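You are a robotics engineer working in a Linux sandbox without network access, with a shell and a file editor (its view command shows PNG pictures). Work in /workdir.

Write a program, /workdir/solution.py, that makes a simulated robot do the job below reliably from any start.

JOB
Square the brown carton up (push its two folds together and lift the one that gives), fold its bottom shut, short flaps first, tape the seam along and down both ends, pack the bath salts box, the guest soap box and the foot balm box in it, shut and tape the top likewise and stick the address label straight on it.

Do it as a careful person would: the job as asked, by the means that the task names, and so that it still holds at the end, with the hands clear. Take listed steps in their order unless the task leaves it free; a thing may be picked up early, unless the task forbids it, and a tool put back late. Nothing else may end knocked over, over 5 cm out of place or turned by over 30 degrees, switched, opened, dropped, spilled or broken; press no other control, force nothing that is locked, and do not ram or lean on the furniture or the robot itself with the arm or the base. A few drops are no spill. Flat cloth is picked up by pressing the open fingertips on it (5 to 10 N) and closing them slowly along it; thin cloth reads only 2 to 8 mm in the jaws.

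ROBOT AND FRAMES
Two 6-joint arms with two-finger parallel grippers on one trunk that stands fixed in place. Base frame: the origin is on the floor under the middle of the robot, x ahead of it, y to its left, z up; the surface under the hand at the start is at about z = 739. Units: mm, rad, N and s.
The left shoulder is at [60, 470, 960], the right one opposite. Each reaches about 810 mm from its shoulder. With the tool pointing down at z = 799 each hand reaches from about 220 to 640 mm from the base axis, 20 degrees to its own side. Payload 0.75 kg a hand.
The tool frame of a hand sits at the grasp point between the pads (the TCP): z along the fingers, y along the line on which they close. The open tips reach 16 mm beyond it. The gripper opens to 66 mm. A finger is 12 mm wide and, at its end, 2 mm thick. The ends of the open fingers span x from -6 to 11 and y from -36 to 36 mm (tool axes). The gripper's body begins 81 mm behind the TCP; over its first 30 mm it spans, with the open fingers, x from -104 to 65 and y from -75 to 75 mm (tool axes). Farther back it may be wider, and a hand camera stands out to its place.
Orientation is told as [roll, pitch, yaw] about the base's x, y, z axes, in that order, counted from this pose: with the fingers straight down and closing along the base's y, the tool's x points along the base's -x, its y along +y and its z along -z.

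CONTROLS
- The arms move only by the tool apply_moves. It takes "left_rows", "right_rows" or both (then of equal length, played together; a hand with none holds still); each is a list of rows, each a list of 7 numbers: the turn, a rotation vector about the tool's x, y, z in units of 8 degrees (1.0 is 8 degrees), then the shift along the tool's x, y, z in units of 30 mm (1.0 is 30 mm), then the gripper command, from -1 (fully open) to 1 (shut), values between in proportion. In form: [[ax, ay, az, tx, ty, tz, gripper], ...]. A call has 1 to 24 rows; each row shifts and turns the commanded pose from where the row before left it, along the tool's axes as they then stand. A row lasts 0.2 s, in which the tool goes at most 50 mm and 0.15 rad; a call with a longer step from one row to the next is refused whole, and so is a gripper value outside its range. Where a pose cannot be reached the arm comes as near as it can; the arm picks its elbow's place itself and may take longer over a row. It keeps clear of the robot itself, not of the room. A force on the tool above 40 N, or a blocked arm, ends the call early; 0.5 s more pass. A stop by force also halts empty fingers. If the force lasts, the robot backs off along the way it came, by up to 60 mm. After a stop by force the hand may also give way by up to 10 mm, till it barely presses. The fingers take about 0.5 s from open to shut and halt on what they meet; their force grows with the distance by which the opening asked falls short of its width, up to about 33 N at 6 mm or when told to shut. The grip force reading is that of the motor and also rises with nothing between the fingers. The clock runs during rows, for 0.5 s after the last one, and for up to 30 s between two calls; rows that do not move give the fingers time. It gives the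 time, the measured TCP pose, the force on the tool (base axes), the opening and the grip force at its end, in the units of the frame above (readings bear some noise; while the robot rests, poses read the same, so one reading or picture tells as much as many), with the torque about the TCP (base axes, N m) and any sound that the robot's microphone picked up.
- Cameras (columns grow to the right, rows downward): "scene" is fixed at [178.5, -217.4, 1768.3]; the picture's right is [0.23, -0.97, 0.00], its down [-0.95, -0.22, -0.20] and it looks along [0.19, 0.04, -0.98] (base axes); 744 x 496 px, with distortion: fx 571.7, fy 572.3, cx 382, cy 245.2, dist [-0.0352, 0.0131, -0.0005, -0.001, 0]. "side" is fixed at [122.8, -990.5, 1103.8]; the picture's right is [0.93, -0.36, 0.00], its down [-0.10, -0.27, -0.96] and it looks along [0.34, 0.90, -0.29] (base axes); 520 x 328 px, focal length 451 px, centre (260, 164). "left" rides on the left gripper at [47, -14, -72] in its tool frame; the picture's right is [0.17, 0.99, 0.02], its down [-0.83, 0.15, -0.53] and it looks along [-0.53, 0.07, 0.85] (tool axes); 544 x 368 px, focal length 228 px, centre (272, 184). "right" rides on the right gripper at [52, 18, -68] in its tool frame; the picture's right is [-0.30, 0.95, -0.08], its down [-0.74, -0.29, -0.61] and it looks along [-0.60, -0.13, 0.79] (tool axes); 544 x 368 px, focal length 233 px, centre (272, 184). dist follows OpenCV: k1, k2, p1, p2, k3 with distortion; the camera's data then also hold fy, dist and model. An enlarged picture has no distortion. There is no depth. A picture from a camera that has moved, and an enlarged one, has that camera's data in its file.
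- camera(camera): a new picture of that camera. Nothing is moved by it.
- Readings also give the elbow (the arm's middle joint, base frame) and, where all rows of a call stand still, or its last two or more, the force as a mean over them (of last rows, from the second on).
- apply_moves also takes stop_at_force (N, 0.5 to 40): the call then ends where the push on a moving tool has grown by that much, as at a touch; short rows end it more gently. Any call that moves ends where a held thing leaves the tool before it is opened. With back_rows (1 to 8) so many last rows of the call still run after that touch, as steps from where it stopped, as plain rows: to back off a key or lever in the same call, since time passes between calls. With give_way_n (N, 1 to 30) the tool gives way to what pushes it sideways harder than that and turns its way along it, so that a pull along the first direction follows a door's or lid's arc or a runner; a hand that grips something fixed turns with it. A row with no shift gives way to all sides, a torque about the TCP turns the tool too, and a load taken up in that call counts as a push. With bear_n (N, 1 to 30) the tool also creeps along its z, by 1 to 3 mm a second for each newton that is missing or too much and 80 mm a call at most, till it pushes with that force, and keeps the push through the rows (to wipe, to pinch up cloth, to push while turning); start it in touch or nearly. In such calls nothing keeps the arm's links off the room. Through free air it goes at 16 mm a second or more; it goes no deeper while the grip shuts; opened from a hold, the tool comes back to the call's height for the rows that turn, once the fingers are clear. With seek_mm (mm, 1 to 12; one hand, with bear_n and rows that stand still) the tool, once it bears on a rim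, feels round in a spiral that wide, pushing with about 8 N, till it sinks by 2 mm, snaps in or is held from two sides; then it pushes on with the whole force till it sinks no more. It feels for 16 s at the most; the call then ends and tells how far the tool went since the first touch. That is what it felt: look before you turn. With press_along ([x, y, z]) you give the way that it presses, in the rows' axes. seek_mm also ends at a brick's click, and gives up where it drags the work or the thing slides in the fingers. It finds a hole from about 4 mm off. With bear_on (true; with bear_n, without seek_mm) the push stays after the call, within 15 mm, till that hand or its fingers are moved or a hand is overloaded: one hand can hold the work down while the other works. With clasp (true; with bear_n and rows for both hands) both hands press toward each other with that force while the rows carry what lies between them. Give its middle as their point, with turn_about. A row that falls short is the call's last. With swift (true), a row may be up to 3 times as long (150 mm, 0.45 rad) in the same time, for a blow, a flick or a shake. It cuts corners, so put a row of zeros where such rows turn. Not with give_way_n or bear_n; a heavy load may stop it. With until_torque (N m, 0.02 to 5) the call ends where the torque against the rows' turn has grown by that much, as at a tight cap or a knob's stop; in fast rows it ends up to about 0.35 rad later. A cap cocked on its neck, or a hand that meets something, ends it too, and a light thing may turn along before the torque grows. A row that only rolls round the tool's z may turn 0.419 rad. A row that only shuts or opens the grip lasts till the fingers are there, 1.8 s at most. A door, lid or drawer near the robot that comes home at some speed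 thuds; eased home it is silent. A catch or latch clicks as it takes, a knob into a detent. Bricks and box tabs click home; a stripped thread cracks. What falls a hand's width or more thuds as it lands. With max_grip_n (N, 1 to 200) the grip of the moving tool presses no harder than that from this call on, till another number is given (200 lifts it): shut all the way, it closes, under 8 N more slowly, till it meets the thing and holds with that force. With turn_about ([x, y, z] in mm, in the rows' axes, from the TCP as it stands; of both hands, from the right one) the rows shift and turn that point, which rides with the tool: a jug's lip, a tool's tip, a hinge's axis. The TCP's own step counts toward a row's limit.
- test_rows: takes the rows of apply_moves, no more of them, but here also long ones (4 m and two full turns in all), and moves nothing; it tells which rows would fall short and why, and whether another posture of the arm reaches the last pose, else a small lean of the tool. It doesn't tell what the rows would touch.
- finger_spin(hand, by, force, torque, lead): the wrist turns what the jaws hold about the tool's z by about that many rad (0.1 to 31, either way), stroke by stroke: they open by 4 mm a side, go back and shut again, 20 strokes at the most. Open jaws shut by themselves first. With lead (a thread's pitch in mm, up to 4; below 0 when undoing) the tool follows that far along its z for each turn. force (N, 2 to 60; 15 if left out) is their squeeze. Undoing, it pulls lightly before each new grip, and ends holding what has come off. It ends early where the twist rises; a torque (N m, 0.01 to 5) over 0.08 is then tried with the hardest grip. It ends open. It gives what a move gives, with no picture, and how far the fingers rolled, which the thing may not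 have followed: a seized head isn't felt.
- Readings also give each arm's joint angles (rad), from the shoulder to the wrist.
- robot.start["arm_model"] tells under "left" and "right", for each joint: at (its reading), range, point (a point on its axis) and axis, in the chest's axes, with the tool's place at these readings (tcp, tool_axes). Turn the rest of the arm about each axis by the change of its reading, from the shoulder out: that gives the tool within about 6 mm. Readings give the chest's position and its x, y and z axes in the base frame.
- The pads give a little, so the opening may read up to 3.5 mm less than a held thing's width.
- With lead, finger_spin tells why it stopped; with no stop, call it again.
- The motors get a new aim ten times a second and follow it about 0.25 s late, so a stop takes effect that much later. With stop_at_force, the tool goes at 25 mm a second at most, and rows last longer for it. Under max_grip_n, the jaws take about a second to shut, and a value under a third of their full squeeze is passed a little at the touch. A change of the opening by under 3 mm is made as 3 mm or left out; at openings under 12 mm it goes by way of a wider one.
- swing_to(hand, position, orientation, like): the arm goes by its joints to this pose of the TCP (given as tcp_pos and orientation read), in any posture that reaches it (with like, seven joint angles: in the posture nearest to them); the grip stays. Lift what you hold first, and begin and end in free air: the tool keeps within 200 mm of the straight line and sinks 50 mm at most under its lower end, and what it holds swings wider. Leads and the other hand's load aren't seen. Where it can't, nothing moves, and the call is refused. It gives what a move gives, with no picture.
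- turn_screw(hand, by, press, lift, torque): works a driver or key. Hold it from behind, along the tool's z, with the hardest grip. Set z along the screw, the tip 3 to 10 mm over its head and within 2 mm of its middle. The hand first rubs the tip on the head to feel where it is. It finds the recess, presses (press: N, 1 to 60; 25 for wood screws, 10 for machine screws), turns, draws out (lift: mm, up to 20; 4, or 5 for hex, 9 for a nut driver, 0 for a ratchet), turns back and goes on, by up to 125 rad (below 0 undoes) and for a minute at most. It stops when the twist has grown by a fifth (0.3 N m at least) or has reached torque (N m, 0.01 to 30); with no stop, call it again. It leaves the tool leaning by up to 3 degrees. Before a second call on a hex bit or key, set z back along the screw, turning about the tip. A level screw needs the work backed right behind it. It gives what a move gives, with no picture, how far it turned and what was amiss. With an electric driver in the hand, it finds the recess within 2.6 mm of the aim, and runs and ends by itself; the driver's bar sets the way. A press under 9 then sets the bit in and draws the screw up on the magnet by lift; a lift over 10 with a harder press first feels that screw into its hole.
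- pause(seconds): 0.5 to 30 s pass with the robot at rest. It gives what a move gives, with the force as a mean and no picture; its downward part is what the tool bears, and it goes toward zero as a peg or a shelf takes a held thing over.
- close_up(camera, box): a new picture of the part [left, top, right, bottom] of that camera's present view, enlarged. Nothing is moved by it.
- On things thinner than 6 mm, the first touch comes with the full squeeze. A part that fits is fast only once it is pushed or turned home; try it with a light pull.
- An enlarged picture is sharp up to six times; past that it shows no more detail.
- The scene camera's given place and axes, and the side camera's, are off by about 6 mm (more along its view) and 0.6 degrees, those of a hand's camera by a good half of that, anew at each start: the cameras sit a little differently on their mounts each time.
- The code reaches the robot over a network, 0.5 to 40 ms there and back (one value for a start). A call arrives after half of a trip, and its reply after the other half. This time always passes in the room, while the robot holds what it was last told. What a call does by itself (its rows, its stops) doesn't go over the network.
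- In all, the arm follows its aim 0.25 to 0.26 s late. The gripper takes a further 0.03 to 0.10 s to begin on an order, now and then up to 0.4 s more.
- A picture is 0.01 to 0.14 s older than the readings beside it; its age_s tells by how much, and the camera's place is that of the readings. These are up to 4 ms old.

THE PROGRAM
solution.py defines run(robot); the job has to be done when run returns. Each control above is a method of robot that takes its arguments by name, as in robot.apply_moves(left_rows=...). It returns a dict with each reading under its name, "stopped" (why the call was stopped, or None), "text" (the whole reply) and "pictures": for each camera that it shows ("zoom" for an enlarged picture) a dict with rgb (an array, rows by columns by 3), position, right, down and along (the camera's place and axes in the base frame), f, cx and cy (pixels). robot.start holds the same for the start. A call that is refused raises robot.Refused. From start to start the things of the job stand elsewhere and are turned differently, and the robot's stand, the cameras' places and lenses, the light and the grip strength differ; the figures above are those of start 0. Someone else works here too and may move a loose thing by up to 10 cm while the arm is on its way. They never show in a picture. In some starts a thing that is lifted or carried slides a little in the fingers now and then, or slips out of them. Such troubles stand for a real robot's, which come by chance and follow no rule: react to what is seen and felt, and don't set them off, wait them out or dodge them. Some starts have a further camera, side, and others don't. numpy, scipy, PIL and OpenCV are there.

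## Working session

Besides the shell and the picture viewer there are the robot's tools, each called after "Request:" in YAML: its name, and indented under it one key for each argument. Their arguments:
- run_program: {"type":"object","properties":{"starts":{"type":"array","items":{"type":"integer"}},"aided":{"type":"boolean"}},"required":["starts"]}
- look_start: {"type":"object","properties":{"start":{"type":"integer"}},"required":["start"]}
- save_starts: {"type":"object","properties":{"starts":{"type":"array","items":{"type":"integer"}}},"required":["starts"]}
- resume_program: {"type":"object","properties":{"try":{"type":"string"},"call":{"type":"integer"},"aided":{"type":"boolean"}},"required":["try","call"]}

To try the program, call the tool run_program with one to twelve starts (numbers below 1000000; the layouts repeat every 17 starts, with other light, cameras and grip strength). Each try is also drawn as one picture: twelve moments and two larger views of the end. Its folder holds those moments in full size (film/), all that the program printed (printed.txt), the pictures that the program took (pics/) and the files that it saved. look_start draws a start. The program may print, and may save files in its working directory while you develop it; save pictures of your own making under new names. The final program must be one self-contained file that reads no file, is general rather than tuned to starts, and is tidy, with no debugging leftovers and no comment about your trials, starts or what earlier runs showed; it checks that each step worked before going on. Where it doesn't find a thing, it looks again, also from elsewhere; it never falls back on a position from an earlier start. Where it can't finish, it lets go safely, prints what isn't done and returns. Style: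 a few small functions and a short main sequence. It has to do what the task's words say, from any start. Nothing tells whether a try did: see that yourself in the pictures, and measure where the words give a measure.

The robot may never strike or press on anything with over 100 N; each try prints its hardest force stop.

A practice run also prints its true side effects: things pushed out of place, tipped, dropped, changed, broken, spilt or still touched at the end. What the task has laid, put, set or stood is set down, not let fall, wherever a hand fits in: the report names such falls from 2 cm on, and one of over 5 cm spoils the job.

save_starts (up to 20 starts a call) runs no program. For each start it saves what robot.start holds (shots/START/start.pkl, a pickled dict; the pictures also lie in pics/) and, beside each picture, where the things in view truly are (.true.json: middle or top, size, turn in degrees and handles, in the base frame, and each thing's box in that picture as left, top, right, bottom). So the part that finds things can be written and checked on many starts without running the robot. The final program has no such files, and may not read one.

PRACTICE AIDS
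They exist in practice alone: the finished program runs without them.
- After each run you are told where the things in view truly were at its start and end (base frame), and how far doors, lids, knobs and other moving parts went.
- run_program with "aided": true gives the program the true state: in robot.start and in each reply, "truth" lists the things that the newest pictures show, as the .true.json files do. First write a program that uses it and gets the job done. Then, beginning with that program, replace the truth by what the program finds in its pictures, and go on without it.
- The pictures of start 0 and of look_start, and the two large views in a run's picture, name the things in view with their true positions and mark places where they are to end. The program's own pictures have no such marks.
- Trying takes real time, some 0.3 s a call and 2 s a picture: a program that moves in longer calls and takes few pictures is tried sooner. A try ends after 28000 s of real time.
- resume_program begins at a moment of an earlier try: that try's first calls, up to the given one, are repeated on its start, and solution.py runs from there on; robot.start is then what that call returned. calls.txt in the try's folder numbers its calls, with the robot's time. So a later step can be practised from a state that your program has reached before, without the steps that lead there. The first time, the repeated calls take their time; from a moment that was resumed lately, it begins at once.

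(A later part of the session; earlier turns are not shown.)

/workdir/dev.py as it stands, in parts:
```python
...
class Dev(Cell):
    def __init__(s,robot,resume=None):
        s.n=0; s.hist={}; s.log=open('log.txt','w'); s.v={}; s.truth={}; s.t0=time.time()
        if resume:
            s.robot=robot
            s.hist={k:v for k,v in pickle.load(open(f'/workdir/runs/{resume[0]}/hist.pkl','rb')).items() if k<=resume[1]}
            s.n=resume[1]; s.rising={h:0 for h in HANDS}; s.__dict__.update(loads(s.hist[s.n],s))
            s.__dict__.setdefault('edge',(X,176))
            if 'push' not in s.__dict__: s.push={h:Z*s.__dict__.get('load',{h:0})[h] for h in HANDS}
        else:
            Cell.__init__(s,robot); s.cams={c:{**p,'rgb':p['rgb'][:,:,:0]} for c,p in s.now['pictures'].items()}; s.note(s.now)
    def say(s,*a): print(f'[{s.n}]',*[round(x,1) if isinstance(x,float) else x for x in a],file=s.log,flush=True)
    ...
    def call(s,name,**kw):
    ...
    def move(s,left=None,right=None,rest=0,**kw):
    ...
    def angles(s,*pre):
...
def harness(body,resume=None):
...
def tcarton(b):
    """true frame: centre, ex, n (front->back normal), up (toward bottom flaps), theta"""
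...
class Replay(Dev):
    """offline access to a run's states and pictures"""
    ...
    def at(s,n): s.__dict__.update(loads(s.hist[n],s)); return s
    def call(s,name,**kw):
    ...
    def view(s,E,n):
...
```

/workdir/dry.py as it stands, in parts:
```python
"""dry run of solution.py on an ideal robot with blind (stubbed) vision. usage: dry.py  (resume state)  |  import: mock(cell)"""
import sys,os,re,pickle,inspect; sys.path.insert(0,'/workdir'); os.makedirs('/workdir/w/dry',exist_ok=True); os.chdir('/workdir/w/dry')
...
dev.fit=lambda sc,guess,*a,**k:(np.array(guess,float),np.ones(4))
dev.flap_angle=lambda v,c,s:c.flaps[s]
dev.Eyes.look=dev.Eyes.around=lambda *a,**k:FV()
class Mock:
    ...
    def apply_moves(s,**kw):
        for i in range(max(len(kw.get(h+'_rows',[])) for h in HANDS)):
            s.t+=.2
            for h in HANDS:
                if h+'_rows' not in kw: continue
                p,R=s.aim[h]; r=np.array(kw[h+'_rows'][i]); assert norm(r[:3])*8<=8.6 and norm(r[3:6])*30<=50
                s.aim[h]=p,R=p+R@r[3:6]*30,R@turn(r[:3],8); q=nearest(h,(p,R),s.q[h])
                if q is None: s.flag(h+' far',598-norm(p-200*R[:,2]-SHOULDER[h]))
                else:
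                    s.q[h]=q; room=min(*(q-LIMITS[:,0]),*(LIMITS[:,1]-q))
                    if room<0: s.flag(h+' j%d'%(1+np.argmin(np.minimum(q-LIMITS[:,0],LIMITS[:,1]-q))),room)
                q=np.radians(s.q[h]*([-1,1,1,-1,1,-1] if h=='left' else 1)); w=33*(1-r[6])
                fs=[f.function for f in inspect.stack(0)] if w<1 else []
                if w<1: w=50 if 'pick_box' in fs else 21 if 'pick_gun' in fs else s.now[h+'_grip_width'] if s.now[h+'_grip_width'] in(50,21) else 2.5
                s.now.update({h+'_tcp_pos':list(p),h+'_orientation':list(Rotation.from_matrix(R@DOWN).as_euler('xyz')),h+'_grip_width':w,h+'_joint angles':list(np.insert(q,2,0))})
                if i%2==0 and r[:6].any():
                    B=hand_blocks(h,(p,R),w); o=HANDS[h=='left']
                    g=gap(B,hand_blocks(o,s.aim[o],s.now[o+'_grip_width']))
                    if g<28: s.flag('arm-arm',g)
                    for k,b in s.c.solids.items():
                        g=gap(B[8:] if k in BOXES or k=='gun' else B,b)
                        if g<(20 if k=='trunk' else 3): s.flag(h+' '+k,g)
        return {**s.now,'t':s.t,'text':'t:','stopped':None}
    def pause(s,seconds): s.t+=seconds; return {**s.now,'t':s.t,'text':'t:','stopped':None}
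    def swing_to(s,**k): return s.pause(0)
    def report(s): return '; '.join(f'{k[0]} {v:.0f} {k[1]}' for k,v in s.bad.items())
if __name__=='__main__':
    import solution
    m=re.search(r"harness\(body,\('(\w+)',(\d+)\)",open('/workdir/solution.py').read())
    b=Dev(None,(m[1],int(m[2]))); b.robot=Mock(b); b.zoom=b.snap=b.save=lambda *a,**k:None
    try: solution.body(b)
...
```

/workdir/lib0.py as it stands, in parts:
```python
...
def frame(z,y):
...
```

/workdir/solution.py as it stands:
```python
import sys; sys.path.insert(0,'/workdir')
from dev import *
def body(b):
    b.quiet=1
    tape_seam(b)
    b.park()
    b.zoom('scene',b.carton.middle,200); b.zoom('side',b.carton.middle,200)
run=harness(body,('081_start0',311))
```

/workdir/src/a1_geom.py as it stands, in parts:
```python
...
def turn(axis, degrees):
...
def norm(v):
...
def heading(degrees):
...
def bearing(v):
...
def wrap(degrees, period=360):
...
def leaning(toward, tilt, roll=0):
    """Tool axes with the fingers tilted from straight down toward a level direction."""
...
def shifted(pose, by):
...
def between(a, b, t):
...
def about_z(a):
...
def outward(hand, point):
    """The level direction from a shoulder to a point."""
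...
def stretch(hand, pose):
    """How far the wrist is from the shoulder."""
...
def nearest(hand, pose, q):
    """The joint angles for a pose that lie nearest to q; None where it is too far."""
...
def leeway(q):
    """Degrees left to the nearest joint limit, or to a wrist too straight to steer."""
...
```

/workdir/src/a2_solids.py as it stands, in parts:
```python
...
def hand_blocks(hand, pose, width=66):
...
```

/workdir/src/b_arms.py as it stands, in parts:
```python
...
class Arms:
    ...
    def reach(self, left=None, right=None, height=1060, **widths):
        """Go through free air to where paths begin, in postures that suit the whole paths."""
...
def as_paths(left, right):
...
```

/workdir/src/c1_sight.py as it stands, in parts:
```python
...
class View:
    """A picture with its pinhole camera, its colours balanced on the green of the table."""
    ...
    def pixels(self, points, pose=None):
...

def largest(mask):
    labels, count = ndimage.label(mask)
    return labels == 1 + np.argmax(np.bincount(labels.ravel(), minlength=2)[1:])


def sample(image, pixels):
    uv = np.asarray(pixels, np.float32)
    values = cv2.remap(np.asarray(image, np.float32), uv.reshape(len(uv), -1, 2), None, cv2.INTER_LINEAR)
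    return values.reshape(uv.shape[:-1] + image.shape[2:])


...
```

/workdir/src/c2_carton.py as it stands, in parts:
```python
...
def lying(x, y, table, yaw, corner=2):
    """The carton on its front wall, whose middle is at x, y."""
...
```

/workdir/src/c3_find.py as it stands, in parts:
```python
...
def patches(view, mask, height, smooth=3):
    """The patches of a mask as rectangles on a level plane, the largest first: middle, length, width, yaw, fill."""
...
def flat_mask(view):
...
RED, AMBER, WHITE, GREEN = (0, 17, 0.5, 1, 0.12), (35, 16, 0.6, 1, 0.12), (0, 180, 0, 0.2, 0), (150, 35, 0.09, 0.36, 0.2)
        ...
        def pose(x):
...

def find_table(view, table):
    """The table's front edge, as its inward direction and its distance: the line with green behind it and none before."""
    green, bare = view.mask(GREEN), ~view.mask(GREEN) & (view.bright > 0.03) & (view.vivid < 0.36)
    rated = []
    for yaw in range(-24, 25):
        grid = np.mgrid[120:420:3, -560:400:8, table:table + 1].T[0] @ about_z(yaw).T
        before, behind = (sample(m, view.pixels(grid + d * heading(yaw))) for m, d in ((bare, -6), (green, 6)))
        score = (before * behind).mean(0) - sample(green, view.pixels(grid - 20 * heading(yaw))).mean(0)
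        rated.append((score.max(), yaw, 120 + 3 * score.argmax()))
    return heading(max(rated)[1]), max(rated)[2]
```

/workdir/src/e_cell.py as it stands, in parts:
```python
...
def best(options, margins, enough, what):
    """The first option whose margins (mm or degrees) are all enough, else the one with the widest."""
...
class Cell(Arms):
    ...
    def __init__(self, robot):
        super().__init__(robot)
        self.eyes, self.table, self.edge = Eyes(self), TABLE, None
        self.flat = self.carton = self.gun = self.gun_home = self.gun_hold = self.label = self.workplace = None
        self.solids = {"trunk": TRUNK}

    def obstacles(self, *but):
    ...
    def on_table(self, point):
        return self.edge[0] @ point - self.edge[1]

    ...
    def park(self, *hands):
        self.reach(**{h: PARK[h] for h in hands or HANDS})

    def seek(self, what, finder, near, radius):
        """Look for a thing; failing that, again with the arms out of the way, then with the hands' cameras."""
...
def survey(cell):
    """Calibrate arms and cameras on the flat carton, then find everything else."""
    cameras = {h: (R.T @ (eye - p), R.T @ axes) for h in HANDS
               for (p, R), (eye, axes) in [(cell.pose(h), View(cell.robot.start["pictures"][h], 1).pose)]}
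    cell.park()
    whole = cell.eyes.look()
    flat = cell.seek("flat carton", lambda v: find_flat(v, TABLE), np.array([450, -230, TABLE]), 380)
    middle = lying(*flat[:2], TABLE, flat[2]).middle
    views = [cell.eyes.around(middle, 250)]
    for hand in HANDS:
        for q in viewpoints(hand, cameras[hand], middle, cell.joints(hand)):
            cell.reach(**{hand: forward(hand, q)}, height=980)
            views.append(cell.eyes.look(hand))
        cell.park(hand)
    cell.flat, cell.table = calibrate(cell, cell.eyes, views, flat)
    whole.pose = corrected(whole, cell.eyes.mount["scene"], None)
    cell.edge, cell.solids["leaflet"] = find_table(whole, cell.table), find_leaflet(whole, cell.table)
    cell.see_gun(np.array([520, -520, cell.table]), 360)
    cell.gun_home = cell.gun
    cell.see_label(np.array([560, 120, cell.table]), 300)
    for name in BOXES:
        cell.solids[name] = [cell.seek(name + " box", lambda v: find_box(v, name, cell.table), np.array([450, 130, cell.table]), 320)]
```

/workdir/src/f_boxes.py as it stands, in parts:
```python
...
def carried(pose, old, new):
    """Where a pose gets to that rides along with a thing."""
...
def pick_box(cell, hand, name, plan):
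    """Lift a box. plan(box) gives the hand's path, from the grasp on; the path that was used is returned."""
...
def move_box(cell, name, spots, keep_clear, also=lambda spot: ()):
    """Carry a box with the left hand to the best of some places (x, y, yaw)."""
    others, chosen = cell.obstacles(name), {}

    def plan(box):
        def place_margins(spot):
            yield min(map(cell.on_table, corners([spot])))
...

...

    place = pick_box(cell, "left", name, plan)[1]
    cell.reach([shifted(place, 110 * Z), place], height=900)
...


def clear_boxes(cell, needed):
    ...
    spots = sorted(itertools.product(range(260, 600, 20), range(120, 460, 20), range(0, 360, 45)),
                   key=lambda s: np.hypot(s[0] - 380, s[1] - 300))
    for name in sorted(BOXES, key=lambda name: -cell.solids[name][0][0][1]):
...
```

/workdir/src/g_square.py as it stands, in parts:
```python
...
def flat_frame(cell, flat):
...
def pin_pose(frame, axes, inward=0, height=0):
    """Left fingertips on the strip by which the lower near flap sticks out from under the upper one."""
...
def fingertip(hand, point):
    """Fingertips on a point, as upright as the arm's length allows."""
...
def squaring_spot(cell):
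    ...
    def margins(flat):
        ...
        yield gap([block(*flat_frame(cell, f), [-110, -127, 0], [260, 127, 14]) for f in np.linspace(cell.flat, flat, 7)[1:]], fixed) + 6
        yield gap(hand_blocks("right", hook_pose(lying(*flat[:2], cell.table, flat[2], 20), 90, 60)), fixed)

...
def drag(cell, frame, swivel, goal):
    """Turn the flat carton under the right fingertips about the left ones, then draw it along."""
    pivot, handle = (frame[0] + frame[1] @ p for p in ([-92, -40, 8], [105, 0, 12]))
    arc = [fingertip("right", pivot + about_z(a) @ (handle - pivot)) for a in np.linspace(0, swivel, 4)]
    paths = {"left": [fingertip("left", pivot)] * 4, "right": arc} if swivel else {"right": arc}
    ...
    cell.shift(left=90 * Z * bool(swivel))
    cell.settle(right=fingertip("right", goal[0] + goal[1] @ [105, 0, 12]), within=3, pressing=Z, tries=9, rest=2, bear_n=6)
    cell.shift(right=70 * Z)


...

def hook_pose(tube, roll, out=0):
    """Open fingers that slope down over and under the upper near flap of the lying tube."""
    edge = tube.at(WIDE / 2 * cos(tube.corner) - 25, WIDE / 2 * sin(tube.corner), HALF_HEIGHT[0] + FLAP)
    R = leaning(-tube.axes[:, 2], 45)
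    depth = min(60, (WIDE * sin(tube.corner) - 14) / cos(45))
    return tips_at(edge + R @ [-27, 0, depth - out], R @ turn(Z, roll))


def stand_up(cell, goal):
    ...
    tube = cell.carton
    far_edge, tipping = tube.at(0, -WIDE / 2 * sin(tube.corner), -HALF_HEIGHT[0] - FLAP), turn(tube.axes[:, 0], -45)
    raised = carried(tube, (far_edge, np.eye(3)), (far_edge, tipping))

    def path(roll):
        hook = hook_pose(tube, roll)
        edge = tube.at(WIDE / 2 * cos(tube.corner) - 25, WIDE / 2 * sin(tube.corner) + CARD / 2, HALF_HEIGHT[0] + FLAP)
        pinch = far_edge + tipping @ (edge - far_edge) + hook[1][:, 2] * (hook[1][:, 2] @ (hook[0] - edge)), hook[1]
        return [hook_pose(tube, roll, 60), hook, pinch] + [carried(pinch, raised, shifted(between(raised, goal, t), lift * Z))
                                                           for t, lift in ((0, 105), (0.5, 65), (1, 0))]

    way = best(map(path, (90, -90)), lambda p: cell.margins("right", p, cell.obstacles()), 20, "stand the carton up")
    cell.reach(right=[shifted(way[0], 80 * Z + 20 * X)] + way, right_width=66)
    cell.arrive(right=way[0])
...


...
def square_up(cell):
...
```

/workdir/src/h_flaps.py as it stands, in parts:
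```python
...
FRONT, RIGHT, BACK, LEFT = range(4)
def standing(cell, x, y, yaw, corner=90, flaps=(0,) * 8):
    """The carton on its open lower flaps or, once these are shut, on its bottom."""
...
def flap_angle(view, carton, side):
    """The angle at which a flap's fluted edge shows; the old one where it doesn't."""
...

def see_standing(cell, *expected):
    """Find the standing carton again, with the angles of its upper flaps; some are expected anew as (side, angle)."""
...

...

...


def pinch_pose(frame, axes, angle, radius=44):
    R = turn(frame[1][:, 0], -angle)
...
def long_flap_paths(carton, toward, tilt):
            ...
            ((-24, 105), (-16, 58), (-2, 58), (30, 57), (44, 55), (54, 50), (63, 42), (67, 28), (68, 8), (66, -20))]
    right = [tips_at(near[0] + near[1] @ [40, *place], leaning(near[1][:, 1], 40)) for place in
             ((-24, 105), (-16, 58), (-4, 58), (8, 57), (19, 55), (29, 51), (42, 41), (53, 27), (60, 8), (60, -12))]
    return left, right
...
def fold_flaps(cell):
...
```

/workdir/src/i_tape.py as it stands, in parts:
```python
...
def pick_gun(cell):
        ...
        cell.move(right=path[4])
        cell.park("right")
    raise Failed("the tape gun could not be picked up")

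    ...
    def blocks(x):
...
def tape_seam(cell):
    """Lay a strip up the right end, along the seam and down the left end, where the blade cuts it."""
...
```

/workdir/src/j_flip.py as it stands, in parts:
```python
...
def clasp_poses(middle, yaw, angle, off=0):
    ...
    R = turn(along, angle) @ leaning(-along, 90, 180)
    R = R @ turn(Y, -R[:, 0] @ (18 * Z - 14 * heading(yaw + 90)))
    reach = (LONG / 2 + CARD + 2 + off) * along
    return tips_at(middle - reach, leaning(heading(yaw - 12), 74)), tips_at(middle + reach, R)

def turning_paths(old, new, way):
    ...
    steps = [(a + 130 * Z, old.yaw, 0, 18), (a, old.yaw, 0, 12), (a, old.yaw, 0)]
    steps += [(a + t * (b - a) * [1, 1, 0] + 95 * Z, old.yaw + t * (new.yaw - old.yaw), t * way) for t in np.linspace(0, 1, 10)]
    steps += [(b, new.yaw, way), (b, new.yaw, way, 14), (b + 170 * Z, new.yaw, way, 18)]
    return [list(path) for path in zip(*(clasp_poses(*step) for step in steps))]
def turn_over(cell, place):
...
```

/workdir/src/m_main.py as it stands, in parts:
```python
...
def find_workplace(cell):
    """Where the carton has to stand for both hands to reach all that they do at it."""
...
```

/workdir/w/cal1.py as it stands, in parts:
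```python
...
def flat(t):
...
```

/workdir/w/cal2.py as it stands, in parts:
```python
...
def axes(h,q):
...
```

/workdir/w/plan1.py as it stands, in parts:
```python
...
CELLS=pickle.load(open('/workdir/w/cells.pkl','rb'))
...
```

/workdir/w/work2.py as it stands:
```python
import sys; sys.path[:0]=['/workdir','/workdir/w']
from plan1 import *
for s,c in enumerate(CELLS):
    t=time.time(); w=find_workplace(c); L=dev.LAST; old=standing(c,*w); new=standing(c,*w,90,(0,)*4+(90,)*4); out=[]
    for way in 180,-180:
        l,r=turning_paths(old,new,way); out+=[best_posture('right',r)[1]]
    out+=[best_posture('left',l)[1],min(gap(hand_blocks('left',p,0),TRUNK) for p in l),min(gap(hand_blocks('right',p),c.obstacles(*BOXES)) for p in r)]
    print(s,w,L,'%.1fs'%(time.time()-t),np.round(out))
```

View /workdir/w/a.png

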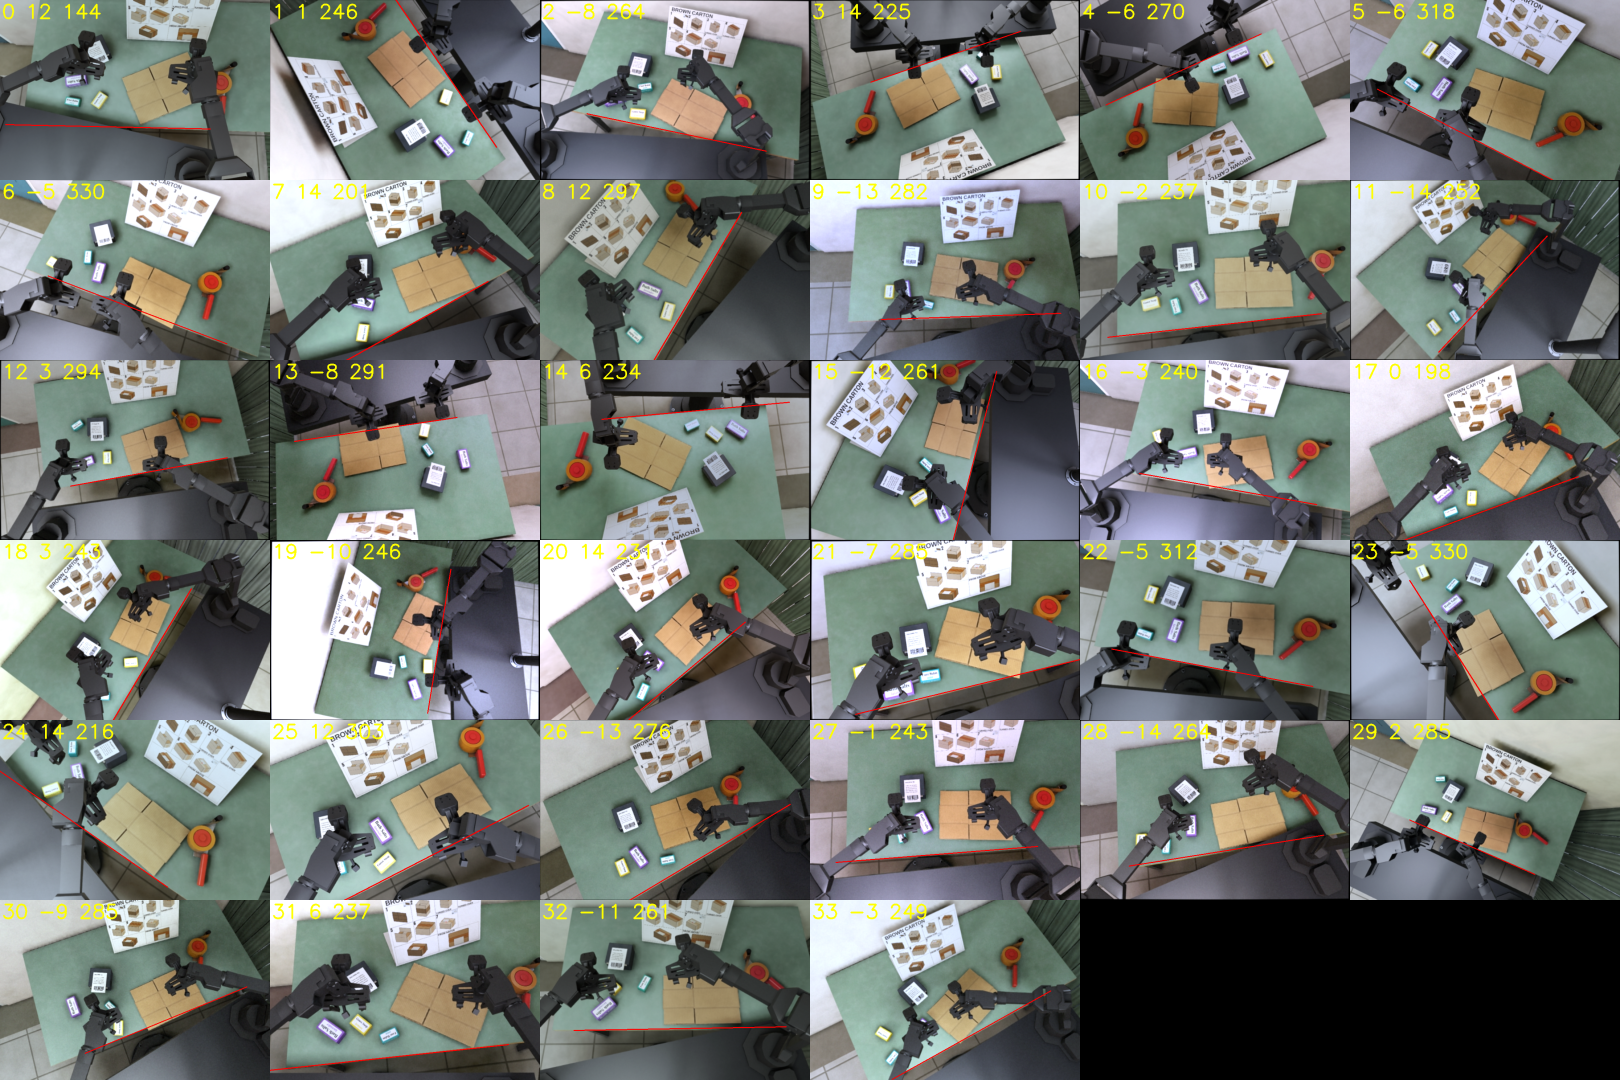

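```bash
cd /workdir && python3 - <<'E'
s=open('src/c3_find.py').read()
a=s.index('def find_table')
s=s[:a]+'''def find_table(view, table):
    """The table's front and left edges, each as its inward direction and its distance: lines with green behind them only."""
    green = view.mask(GREEN)
    bare = ~green & (view.bright > 0.03) & (view.vivid < 0.36)

    def edge(yaw, grid):
        before, behind, beyond = (sample(mask, view.pixels((grid.T[0] + [d, 0, table]) @ about_z(yaw).T))
                                  for mask, d in ((bare, -6), (green, 6), (green, -20)))
        score = (before * behind - beyond).mean(0)
        return score.max(), yaw, grid[0, score.argmax(), 0, 0]

    front = max(edge(yaw, np.mgrid[120:420:3, -560:400:8, :1]) for yaw in range(-24, 25))
    return [(heading(yaw), distance) for _, yaw, distance in (front, edge(front[1] - 90, np.mgrid[-700:-200:3, 250:750:8, :1]))]
'''
open('src/c3_find.py','w').write(s)
s=open('src/c1_sight.py').read()
a=s.index('def largest'); b=s.index('def sample'); open('src/c1_sight.py','w').write(s[:a]+s[b:])
s=open('src/e_cell.py').read()
s=s.replace('return self.edge[0] @ point - self.edge[1]','return min(inward @ point - distance for inward, distance in self.edges)').replace('self.edge =','self.edges =').replace('cell.edge,','cell.edges,')
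open('src/e_cell.py','w').write(s)
s=open('src/j_flip.py').read()
s=s.replace('yaw - 12), 74','yaw - 18), 74').replace('(18 * Z - 14 *','(22 * Z - 18 *')
open('src/j_flip.py','w').write(s)
E
sed -i 's/c.edge=/c.edges=/' w/plan1.py; sed -i "s/setdefault('edge',(X,176))/setdefault('edges',[(X,176),(-Y,-380)])/" dev.py; rm w/cells.pkl; cat > w/tab.py <<'E'
import sys; sys.path[:0]=['/workdir','/workdir/w']
from plan1 import *
print([[int(find_table(View(pickle.load(open(f'/workdir/shots/{k}/start.pkl','rb'))['pictures']['scene']),CELLS[s].table)[1][1]) for k in(s,s+17)] for s in range(17)])
E
python3 w/tab.py; python3 w/work2.py
```

```text
[[-316, -439], [-466, -460], [-532, -700], [-349, -343], [-487, -487], [-487, -493], [-538, -538], [-370, -352], [-466, -442], [-586, -580], [-361, -349], [-451, -454], [-553, -568], [-583, -586], [-274, -268], [-520, -505], [-505, -508]]
0 (400, -170, -48) 14@3 0.1s [  1. -19.   8.  17.  48.]
1 (400, -170, -48) 17@3 0.1s [  2. -19.   9.  11.  45.]
2 (400, -170, -48) 16@3 0.1s [  2. -19.   9.  12.  32.]
3 (400, -170, -48) 14@3 0.1s [  1. -19.   8.  18.  59.]
4 (390, -170, -50) 17@4 0.1s [  4. -16.   8.  19.  18.]
5 (410, -170, -48) 9@3 0.5s [  0. -20.   8.  20.  70.]
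6 (410, -170, -48) 5@3 0.4s [  0. -21.   6.  29.  18.]
7 (400, -170, -48) 17@3 0.1s [  2. -19.   9.  11.   6.]
8 (420, -170, -48) 1@5 0.4s [ -1. -22.   7.  30. -10.]
9 (400, -170, -48) 14@3 0.1s [  1. -19.   8.  18.  24.]
10 (400, -170, -48) 18@3 0.1s [  2. -19.   9.  10.  48.]
11 (390, -170, -50) 19@4 0.1s [  5. -16.  10.  11.  27.]
12 (400, -160, -50) 10@3 0.5s [  5. -16.  11.  21. -25.]
13 (400, -170, -48) 16@3 0.1s [  2. -19.   9.  12.  46.]
14 (400, -170, -48) 17@3 0.1s [  2. -19.   9.  11.  85.]
15 (390, -160, -54) 7@8 0.6s [  9. -11.  13.  33.  -4.]
16 (400, -170, -48) 14@3 0.1s [  1. -19.   8.  18.  57.]
```

```bash
cd /workdir && python3 - <<'E'
s=open('src/h_flaps.py').read()
a=s.index('def see_standing'); b=s.index('def pinch_pose')
s=s[:a]+'''def find_standing(cell, view, old):
    """The standing carton with the angles of its upper flaps: about as it was, or where the picture is brown."""
    mask, shut = view.mask(BROWN), old.flaps[FRONT] == old.flaps[BACK] == 90

    def model(x):
        return standing(cell, *x[:4], (*x[4:], *old.flaps[4:]))

    guesses = [(*old.middle[:2], old.yaw, old.corner)]
    for middle, _, _, yaw, _ in patches(view, flat_mask(view), old.middle[2] + 20, 5)[:2]:
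        guesses += [(*middle[:2], old.yaw + wrap(yaw - old.yaw, 180) * k, corner) for k in (0, 1) for corner in (90, 60)]
    rated = [(0.45, None)]
    for guess in guesses:
        x = np.array([*guess, *old.flaps[:4]])
        for reaches in (30, 12), (20, 8), (8, 4):
            x, seen = fit(lambda x: [(view, view.pose, model(x).blocks(), mask)], x, [30, 30, 10, 6] + [0.01 if shut else 6] * 4, reaches, inner=True)
            x[4:] = [90 if shut else flap_angle(view, model(x), side) for side in range(4)]
        cell.angles("seen", x, seen * 100, tcarton(cell)[0] if cell.truth else "")  # DEV
        rated.append((seen[0], model(x)))
        if seen[0] > 0.65:
            break
    return max(rated, key=lambda r: r[0])[1]


def see_standing(cell, *expected):
    """Find the standing carton again; the angles of some flaps may be expected anew, as (side, angle)."""
    old = cell.carton._replace(flaps=tuple(dict(expected).get(*flap) for flap in enumerate(cell.carton.flaps)))
    cell.carton = cell.seek("carton", lambda view: find_standing(cell, view, old), old.middle, 260)
    return cell.carton


'''+s[b:]
open('src/h_flaps.py','w').write(s)
s=open('src/f_boxes.py').read()
s=s.replace('s[1] - 300','s[1] - 250'); open('src/f_boxes.py','w').write(s)
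open('solution.py','w').write('''import sys; sys.path.insert(0,'/workdir')
from dev import *
def body(b):
    b.quiet=1
    if b.n==0: survey(b)
    b.workplace=find_workplace(b); b.say('== workplace',b.workplace)
    square_up(b); b.park('right'); see_standing(b); b.say('== standing')
    fold_flaps(b); b.park('right'); b.say('== folded')
    tape_seam(b); b.park('right'); b.say('== taped')
    turn_over(b,b.workplace); b.park(); see_standing(b); b.say('== turned')
run=harness(body)
''')
s=open('dry.py').read()
s=s.replace('''    b=Dev(None''','''    m=m or [0,*(sys.argv[1:] or ('063_start0','213'))]
    b=Dev(None''')
open('dry.py','w').write(s)
E
grep -n "" runs/063_start0/log.txt | head -3 | cut -c1-100; python3 - <<'E'
import sys; sys.path.insert(0,'/workdir')
from dev import *
r=Replay('063_start0'); print([n for n in sorted(r.hist) if 'foot balm' in r.at(n).solids][:1])
E
```

```text
1:[187] probe 0.5 [ -22.7 -118.1    4.5] [ 447.9 -163.2  -99.8]
2:[190] held bw=130 lw=50 rw=50 | [[457.0, -168.0, 741.0], -98.0, 0]
3:[190] l tips [ 337.6 -120.3  745. ] e [ 5.2 -4.9 18.2] F [-3.5, 10.4, 20.9] w 0.0
[48]
```

```bash
cd /workdir && python3 - <<'E'
s=open('dry.py').read()
a=s.index("if __name__=='__main__':")
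s=s[:a]+'''def go(b):
    n=b.n; b.robot=Mock(b); b.zoom=b.snap=b.save=lambda *a,**k:None; b.truth={}; err=''
    try: solution.body(b)
    except Failed as e: err='FAILED '+str(e)
    except Exception: err=traceback.format_exc()[-700:]
    if os.environ.get('ALL'): print(open('log.txt').read())
    return 't=%.0f calls=%d '%(b.robot.t,b.n-n)+b.robot.report()+' '+err
def layout(k):
    b=Dev.__new__(Dev); b.__dict__.update(pickle.load(open('/workdir/w/cells.pkl','rb'))[k].__dict__); b.eyes.arms=b; b.gun_home=b.gun
    b.n=1; b.log=open('log.txt','w'); return f'{k}: '+go(b)
if __name__=='__main__':
    import solution, multiprocessing
    m=re.search(r"harness\\(body,\\('(\\w+)',(\\d+)\\)",open('/workdir/solution.py').read())
    if m and len(sys.argv)<2: print(go(Dev(None,(m[1],int(m[2])))))
    else:
        for r in multiprocessing.Pool(2).imap(layout,[int(a) for a in sys.argv[1:]] or range(17)): print(r)
'''
s=s.replace("'text':'t:','stopped':None}\n    def pause","'text':'t: heard: rip, snap','stopped':None}\n    def pause")
s=s.replace("dev.flap_angle=","dev.patches=lambda *a:[]\ndev.flap_angle=")
s=s.replace("if g<28: s.flag","if g<int(os.environ.get('AA',14)): s.flag").replace("(20 if k=='trunk' else 3)","(16 if k=='trunk' else 3)")
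open('dry.py','w').write(s)
E
export OMP_NUM_THREADS=1; time python3 dry.py
```

```text
0: t=181 calls=281  FAILED the carton would not open
1: t=173 calls=274  FAILED the carton would not open
2: t=192 calls=220  FAILED the carton would not open
3: t=180 calls=273  FAILED the carton would not open
4: t=173 calls=195 arm-arm 4 pick_box:30<move_box:81; arm-arm 10 pick_box:41<move_box:81; arm-arm -2 pick_box:44<move_box:81; arm-arm 4 move_box:82<clear_boxes:95; left feeder -1 drag:76<slide_flat:95; left feeder -23 drag:77<slide_flat:95; left feeder -30 drag:78<slide_flat:95; left feeder -28 drag:79<slide_flat:95; left feeder -19 drag:80<slide_flat:95; left feeder -1 pin_ledge:110<lift_fold:130; left feeder 1 pin_ledge:118<lift_fold:130; left feeder -3 pin_ledge:112<lift_fold:130 FAILED the carton would not open
5: t=153 calls=241  FAILED the carton would not open
6: t=162 calls=256  FAILED the carton would not open
7: t=179 calls=228  FAILED the carton would not open
8: t=160 calls=254  FAILED the carton would not open
9: t=194 calls=281  FAILED the carton would not open
10: t=195 calls=285  FAILED the carton would not open
11: t=178 calls=227  FAILED the carton would not open
12: t=168 calls=252 arm-arm 13 drag:78<slide_flat:95 FAILED the carton would not open
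13: t=161 calls=253  FAILED the carton would not open
14: t=208 calls=301  FAILED the carton would not open
15: t=167 calls=263  FAILED the carton would not open
16: t=161 calls=256  FAILED the carton would not open/workdir/src/g_square.py:94: RuntimeWarning: divide by zero encountered in scalar divide
  share = min(1, 22 / abs(off[2]))
/workdir/src/g_square.py:94: RuntimeWarning: divide by zero encountered in scalar divide
  share = min(1, 22 / abs(off[2]))

real	0m36.753s
user	1m12.076s
sys	0m0.256s
```

```bash
cd /workdir && python3 - <<'E'
s=open('dry.py').read()
s=s.replace("dev.patches=","""_pin,_sl=dev.pin_ledge,dev.see_lying
dev.pin_ledge=lambda c,a:c.move([pin_pose(flat_frame(c,c.flat),a,0,h) for h in (45,4)])
dev.see_lying=lambda c,angles,f:_sl(c,[19] if len(angles)>1 else angles,f)
dev.patches=""")
open('dry.py','w').write(s)
s=open('src/g_square.py').read()
s=s.replace('share = min(1, 22 / abs(off[2]))','share = 22 / max(abs(off[2]), 22)')
open('src/g_square.py','w').write(s)
E
export OMP_NUM_THREADS=1; time python3 dry.py
```

```text
0: t=51 calls=55  FAILED a place is out of reach
1: t=162 calls=124  FAILED a place is out of reach
2: t=197 calls=154 right trunk 13 stand_up:168<square_up:213 FAILED a place is out of reach
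3: t=52 calls=47  FAILED a place is out of reach
4: t=175 calls=129 arm-arm 4 pick_box:30<move_box:81; arm-arm 10 pick_box:41<move_box:81; arm-arm -2 pick_box:44<move_box:81; arm-arm 4 move_box:82<clear_boxes:95; left feeder -1 drag:76<slide_flat:95; left feeder -23 drag:77<slide_flat:95; left feeder -30 drag:78<slide_flat:95; left feeder -28 drag:79<slide_flat:95; left feeder -19 drag:80<slide_flat:95; right trunk 11 stand_up:168<square_up:213 FAILED a place is out of reach
5: t=279 calls=160  
6: t=293 calls=173 right j5 -0 turn_over:34<body:10 
7: t=171 calls=126 left trunk 13 lift_fold:136<square_up:209 FAILED a place is out of reach
8: t=266 calls=161  FAILED a place is out of reach
9: t=313 calls=194  
10: t=183 calls=132  FAILED a place is out of reach
11: t=173 calls=126 right trunk 13 stand_up:168<square_up:213 FAILED a place is out of reach
12: t=150 calls=106 arm-arm 13 drag:78<slide_flat:95; right trunk 11 stand_up:168<square_up:213 FAILED a place is out of reach
13: t=151 calls=106 right trunk 16 stand_up:168<square_up:213 FAILED a place is out of reach
14: t=195 calls=151  FAILED a place is out of reach
15: t=153 calls=113  FAILED a place is out of reach
16: t=288 calls=169  
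real	0m35.406s
user	1m7.414s
sys	0m0.196s
```

```bash
cd /workdir && python3 - <<'E'
s=open('dry.py').read()
s=s.replace("    except Failed as e: err='FAILED '+str(e)","""    except Failed as e:
        tb=e.__traceback__; fs=[]
        while tb: fs.append(tb); tb=tb.tb_next
        err='FAILED '+str(e)+' '+'<'.join(f'{f.tb_frame.f_code.co_name}:{f.tb_lineno}' for f in fs[:-4:-1]); L=fs[-1].tb_frame.f_locals
        if 'goals' in L:
            for h,p in as_paths(L['left'],L['right']).items():
                q=L['goals'][h][0]
                for i,x in enumerate(p):
                    q=None if q is None else nearest(h,x,q)
                    if q is None or leeway(q)<0: err+=f' {h}[{i}] {None if q is None else q.round()} {stretch(h,x):.0f}'; break""")
open('dry.py','w').write(s)
E
export OMP_NUM_THREADS=1; python3 dry.py | sed 's/calls=.*FAILED//'
```

```text
0: t=51  a place is out of reach reach:138<stand_up:167<square_up:213 right[3] [  27.    7.  119. -221.  -13.  139.] 357
1: t=162  a place is out of reach reach:138<fold_long_flaps:156<fold_flaps:177 right[9] [ 34.   2. 127.  28.  12. -34.] 321
2: t=197  a place is out of reach reach:138<fold_long_flaps:156<fold_flaps:177 right[9] [ 34.   2. 127.  27.  12. -33.] 321
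3: t=52  a place is out of reach reach:138<stand_up:167<square_up:213 right[0] [ 34.  -4. 139. -84.  10.   4.] 267
4: t=175  a place is out of reach reach:138<fold_long_flaps:156<fold_flaps:177 right[9] [ 36.  -0. 129.  14.  12. -17.] 314
5: t=279 calls=160  
6: t=293 calls=173 right j5 -0 turn_over:34<body:10 
7: t=171  a place is out of reach reach:138<fold_long_flaps:156<fold_flaps:177 right[9] [ 34.   3. 128.  28.  12. -34.] 320
8: t=266  a place is out of reach reach:138<turn_over:29<body:10 right[10] [  6.  69.  33.  76. 127. -68.] 595
9: t=313 calls=194  
10: t=183  a place is out of reach reach:138<fold_long_flaps:156<fold_flaps:177 right[9] [ 34.   3. 128.  29.  11. -35.] 320
11: t=173  a place is out of reach reach:138<fold_long_flaps:156<fold_flaps:177 right[9] [ 36.   1. 130.  17.  10. -20.] 310
12: t=150  a place is out of reach reach:138<fold_long_flaps:156<fold_flaps:177 right[9] [ 36.   3. 127.  14.  10. -17.] 323
13: t=151  a place is out of reach reach:138<fold_long_flaps:156<fold_flaps:177 right[9] [ 34.   2. 127.  27.  12. -33.] 321
14: t=195  a place is out of reach reach:138<fold_long_flaps:156<fold_flaps:177 right[9] [ 34.   3. 128.  28.  12. -34.] 320
15: t=153  a place is out of reach reach:138<fold_long_flaps:156<fold_flaps:177 right[9] [ 39.   2. 129. -13.  10.  15.] 313
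16: t=288 calls=169  
```

```bash
cd /workdir && python3 - <<'E'
s=open('src/g_square.py').read()
s=s.replace('def hook_pose(tube, roll, out=0):','def hook_pose(tube, roll, tilt, out=0):').replace('R = leaning(-tube.axes[:, 2], 45)','R = leaning(-tube.axes[:, 2], tilt)').replace('- 14) / cos(45))','- 14) / cos(tilt))').replace('flat[2], 20), 90, 60))','flat[2], 20), 90, 45, 60))')
a=s.index('    far_edge, tipping = '); b=s.index('    cell.reach(right=[shifted(way[0], 80')
s=s[:a]+'''    far_edge = tube.at(0, -WIDE / 2 * sin(tube.corner), -HALF_HEIGHT[0] - FLAP)
    edge = tube.at(WIDE / 2 * cos(tube.corner) - 25, WIDE / 2 * sin(tube.corner) + CARD / 2, HALF_HEIGHT[0] + FLAP)

    def path(roll, tilt):
        hook, tipping = hook_pose(tube, roll, tilt), turn(tube.axes[:, 0], tilt - 90)
        raised = carried(tube, (far_edge, np.eye(3)), (far_edge, tipping))
        pinch = far_edge + tipping @ (edge - far_edge) + hook[1][:, 2] * (hook[1][:, 2] @ (hook[0] - edge)), hook[1]
        return [hook_pose(tube, roll, tilt, 60), hook, pinch] + [
            carried(pinch, raised, shifted(between(raised, goal, t), lift * Z)) for t, lift in ((0, 105), (0.5, 65), (1, 0))]

    way = best((path(roll, tilt) for tilt in (45, 38, 32) for roll in (90, -90)),
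               lambda p: cell.margins("right", p, cell.obstacles()), 18, "stand the carton up")
'''+s[b:]
open('src/g_square.py','w').write(s)
s=open('src/h_flaps.py').read()
s=s.replace('leaning(near[1][:, 1], 40)) for place in\n','leaning(near[1][:, 1], np.interp(near[0][2] + place[1], [820, 920], [20, 36]))) for place in\n').replace('near[1] @ [40, *place]','near[1] @ [46, *place]')
open('src/h_flaps.py','w').write(s)
s=open('src/j_flip.py').read()
s=s.replace('''    steps += [(a + t * (b - a) * [1, 1, 0] + 95 * Z, old.yaw + t * (new.yaw - old.yaw), t * way) for t in np.linspace(0, 1, 10)]
''','''    steps += [(np.array([390, -160, a[2] + 105]), -52, angle) for angle in np.linspace(0, way, 10)]
''')
open('src/j_flip.py','w').write(s)
E
export OMP_NUM_THREADS=1; AA=20 python3 dry.py | sed 's/calls=[0-9]*//' | cut -c1-330
```

```text
0: t=51   FAILED a place is out of reach reach:138<stand_up:168<square_up:214 right[3] [  27.    7.  119. -221.  -13.  139.] 357
1: t=313  arm-arm 18 fold_long_flaps:157<fold_flaps:177; arm-arm 15 fold_long_flaps:161<fold_flaps:177; arm-arm 17 fold_long_flaps:163<fold_flaps:177 
2: t=345  arm-arm 18 fold_long_flaps:157<fold_flaps:177; arm-arm 13 fold_long_flaps:161<fold_flaps:177; arm-arm 15 fold_long_flaps:163<fold_flaps:177 
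3: t=52   FAILED a place is out of reach reach:138<stand_up:168<square_up:214 right[0] [ 34.  -4. 139. -84.  10.   4.] 267
4: t=312  arm-arm 4 pick_box:30<move_box:81; arm-arm 10 pick_box:41<move_box:81; arm-arm -2 pick_box:44<move_box:81; arm-arm 4 move_box:82<clear_boxes:95; left feeder -1 drag:76<slide_flat:95; left feeder -23 drag:77<slide_flat:95; left feeder -30 drag:78<slide_flat:95; left feeder -28 drag:79<slide_flat:95; left feeder -19 drag
5: t=279  arm-arm 18 fold_long_flaps:157<fold_flaps:177; arm-arm 15 fold_long_flaps:161<fold_flaps:177; arm-arm 17 fold_long_flaps:163<fold_flaps:177 
6: t=293  arm-arm 18 fold_long_flaps:157<fold_flaps:177 
7: t=317  left trunk 13 lift_fold:136<square_up:210; arm-arm 18 fold_long_flaps:157<fold_flaps:177; arm-arm 13 fold_long_flaps:161<fold_flaps:177; arm-arm 15 fold_long_flaps:163<fold_flaps:177 
8: t=292  arm-arm 18 fold_long_flaps:157<fold_flaps:177; arm-arm 17 fold_long_flaps:161<fold_flaps:177; arm-arm 19 fold_long_flaps:163<fold_flaps:177; right gun -24 turn_over:30<body:10; right j2 -0 turn_over:30<body:10; right gun -5 turn_over:31<body:10 
9: t=313  arm-arm 18 fold_long_flaps:157<fold_flaps:177; arm-arm 16 fold_long_flaps:161<fold_flaps:177; arm-arm 19 fold_long_flaps:163<fold_flaps:177 
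10: t=324  arm-arm 19 fold_long_flaps:157<fold_flaps:177; arm-arm 15 fold_long_flaps:161<fold_flaps:177; arm-arm 17 fold_long_flaps:163<fold_flaps:177; left trunk 15 turn_over:30<body:10 
11: t=323  arm-arm 16 fold_long_flaps:157<fold_flaps:177; arm-arm 13 fold_long_flaps:161<fold_flaps:177; arm-arm 14 fold_long_flaps:163<fold_flaps:177 
12: t=280  arm-arm 17 drag:76<slide_flat:95; arm-arm 20 drag:77<slide_flat:95; arm-arm 13 drag:78<slide_flat:95; arm-arm 15 drag:82<slide_flat:95; arm-arm 16 lift_fold:128<square_up:210; arm-arm 16 fold_long_flaps:157<fold_flaps:177; arm-arm 13 fold_long_flaps:161<fold_flaps:177; arm-arm 14 fold_long_flaps:163<fold_flaps:177; ri
13: t=288  arm-arm 18 fold_long_flaps:157<fold_flaps:177; arm-arm 15 fold_long_flaps:161<fold_flaps:177; arm-arm 18 fold_long_flaps:163<fold_flaps:177 
14: t=349  arm-arm 19 fold_long_flaps:157<fold_flaps:177; arm-arm 15 fold_long_flaps:161<fold_flaps:177; arm-arm 17 fold_long_flaps:163<fold_flaps:177 
15: t=300  arm-arm 17 fold_long_flaps:157<fold_flaps:177; arm-arm 13 fold_long_flaps:161<fold_flaps:177; arm-arm 14 fold_long_flaps:163<fold_flaps:177; right leaflet -6 turn_over:30<body:10; right leaflet -2 turn_over:31<body:10; right leaflet -4 turn_over:36<body:10 
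16: t=288  arm-arm 18 fold_long_flaps:157<fold_flaps:177; arm-arm 16 fold_long_flaps:161<fold_flaps:177; arm-arm 19 fold_long_flaps:163<fold_flaps:177 
```

```bash
cd /workdir && cat > w/opt.py <<'E'
"""print all options' margins of one best() call in dry runs: opt.py 'what' layouts"""
import sys; sys.path.insert(0,'/workdir')
import dry,dev,solution,numpy as np; dry.solution=solution
_b=dev.best
def loud(options,margins,enough,what):
    options=list(options)
    if sys.argv[1] in what:
        for o in options[:14]: print(np.round(list(margins(o))).astype(int))
    return _b(options,margins,enough,what)
dev.best=loud
for k in sys.argv[2:]: print(dry.layout(int(k))[:150])
E
python3 w/opt.py 'carton up' 0 3
```

```text
[  0  69  54 162 194 206 175]
[  2  68  54 162 194 206 175]
[  0  73  66 139 171 193 177]
[  1  72  66 139 171 193 177]
[  0  88  76 118 150 181 180]
[  1  87  76 118 150 181 180]
0: t=51 calls=55  FAILED a place is out of reach reach:138<stand_up:168<square_up:214 right[3] [  27.    7.  119. -221.  -13.  139.] 357
[  0  83  54 186 265 256 220]
[  1  81  54 201 265 256 220]
[  0  87  66 213 250 244 220]
[  1  86  66 218 250 244 220]
[ -1 101  76 197 229 233 220]
[  0  99  76 197 229 233 220]
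3: t=52 calls=47  FAILED a place is out of reach reach:138<stand_up:168<square_up:214 right[0] [ 34.  -4. 139. -84.  10.   4.] 267
```

```bash
cd /workdir && python3 - <<'E'
s=open('src/g_square.py').read()
s=s.replace('def hook_pose(tube, roll, tilt, out=0):','def hook_pose(tube, roll, out=0):').replace('R = leaning(-tube.axes[:, 2], tilt)','R = leaning(-tube.axes[:, 2], 45)').replace('- 14) / cos(tilt))','- 14) / cos(45))')
s=s.replace('''        yield gap(hand_blocks("right", hook_pose(lying(*flat[:2], cell.table, flat[2], 20), 90, 45, 60)), fixed)
''','''        hook = hook_pose(lying(*flat[:2], cell.table, flat[2], 20), 90, 60)
        yield min(gap(hand_blocks("right", hook), fixed) - 8, bearing(outward("right", hook[0])) - flat[2] - 102)
''')
a=s.index('    far_edge = '); b=s.index('    cell.reach(right=[shifted(way[0], 80')
s=s[:a]+'''    far_edge, tipping = tube.at(0, -WIDE / 2 * sin(tube.corner), -HALF_HEIGHT[0] - FLAP), turn(tube.axes[:, 0], -45)
    edge = tube.at(WIDE / 2 * cos(tube.corner) - 25, WIDE / 2 * sin(tube.corner) + CARD / 2, HALF_HEIGHT[0] + FLAP)
    raised = carried(tube, (far_edge, np.eye(3)), (far_edge, tipping))

    def path(roll):
        hook = hook_pose(tube, roll)
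        pinch = far_edge + tipping @ (edge - far_edge) + hook[1][:, 2] * (hook[1][:, 2] @ (hook[0] - edge)), hook[1]
        return [hook_pose(tube, roll, 60), hook, pinch] + [
            carried(pinch, raised, shifted(between(raised, goal, t), lift * Z)) for t, lift in ((0, 105), (0.5, 65), (1, 0))]

    way = best(map(path, (90, -90)), lambda p: cell.margins("right", p, cell.obstacles()), 20, "stand the carton up")
'''+s[b:]
s=s.replace('''    pivot, handle = (frame[0] + frame[1] @ p for p in ([-92, -40, 8], [105, 0, 12]))
''','''    handle, *pivots = (frame[0] + frame[1] @ p for p in ([105, 10, 12], [-92, -45, 8], [-85, -95, 8], [-60, -105, 8]))
    pivot = best(pivots, lambda p: cell.margins("left", [fingertip("left", p)], cell.obstacles(), 0), 10, "hold the flat carton")
''').replace('goal[1] @ [105, 0, 12]','goal[1] @ [105, 10, 12]')
open('src/g_square.py','w').write(s)
s=open('src/f_boxes.py').read()
s=s.replace('''    place = pick_box(cell, "left", name, plan)[1]''','''    cell.park("right")
    place = pick_box(cell, "left", name, plan)[1]''')
open('src/f_boxes.py','w').write(s)
s=open('src/e_cell.py').read()
s=s.replace('''        self.reach(**{h: PARK[h] for h in hands or HANDS})
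''','''        if goals := {h: PARK[h] for h in hands or HANDS if norm(self.aim[h][0] - PARK[h][0]) > 1}:
            self.reach(**goals)
''')
open('src/e_cell.py','w').write(s)
E
export OMP_NUM_THREADS=1; AA=12 python3 dry.py | sed 's/calls=[0-9]*//' | cut -c1-330
```

```text
0: t=334  left trunk 15 drag:79<slide_flat:97; left trunk 15 drag:80<slide_flat:97; left trunk 14 drag:81<slide_flat:97 
1: t=319   
2: t=347   
3: t=309   
4: t=314  left feeder 0 drag:79<slide_flat:97; left feeder -14 drag:80<slide_flat:97; left feeder -13 drag:81<slide_flat:97 
5: t=279   
6: t=293   
7: t=320  left trunk 13 lift_fold:138<square_up:211 
8: t=292  right gun -24 turn_over:30<body:10; right j2 -0 turn_over:30<body:10; right gun -5 turn_over:31<body:10 
9: t=318   
10: t=332  left trunk 15 turn_over:30<body:10 
11: t=326   
12: t=337  arm-arm 6 drag:84<slide_flat:97; arm-arm 10 drag:83<slide_flat:97; right trunk 13 stand_up:170<square_up:215; right gun -40 turn_over:30<body:10; right gun -20 turn_over:31<body:10; right gun -10 turn_over:34<body:10; right gun -0 turn_over:36<body:10 
13: t=288   
14: t=354   
15: t=317  right leaflet -6 turn_over:30<body:10; right leaflet -2 turn_over:31<body:10; right leaflet -5 turn_over:36<body:10 
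16: t=290   
```

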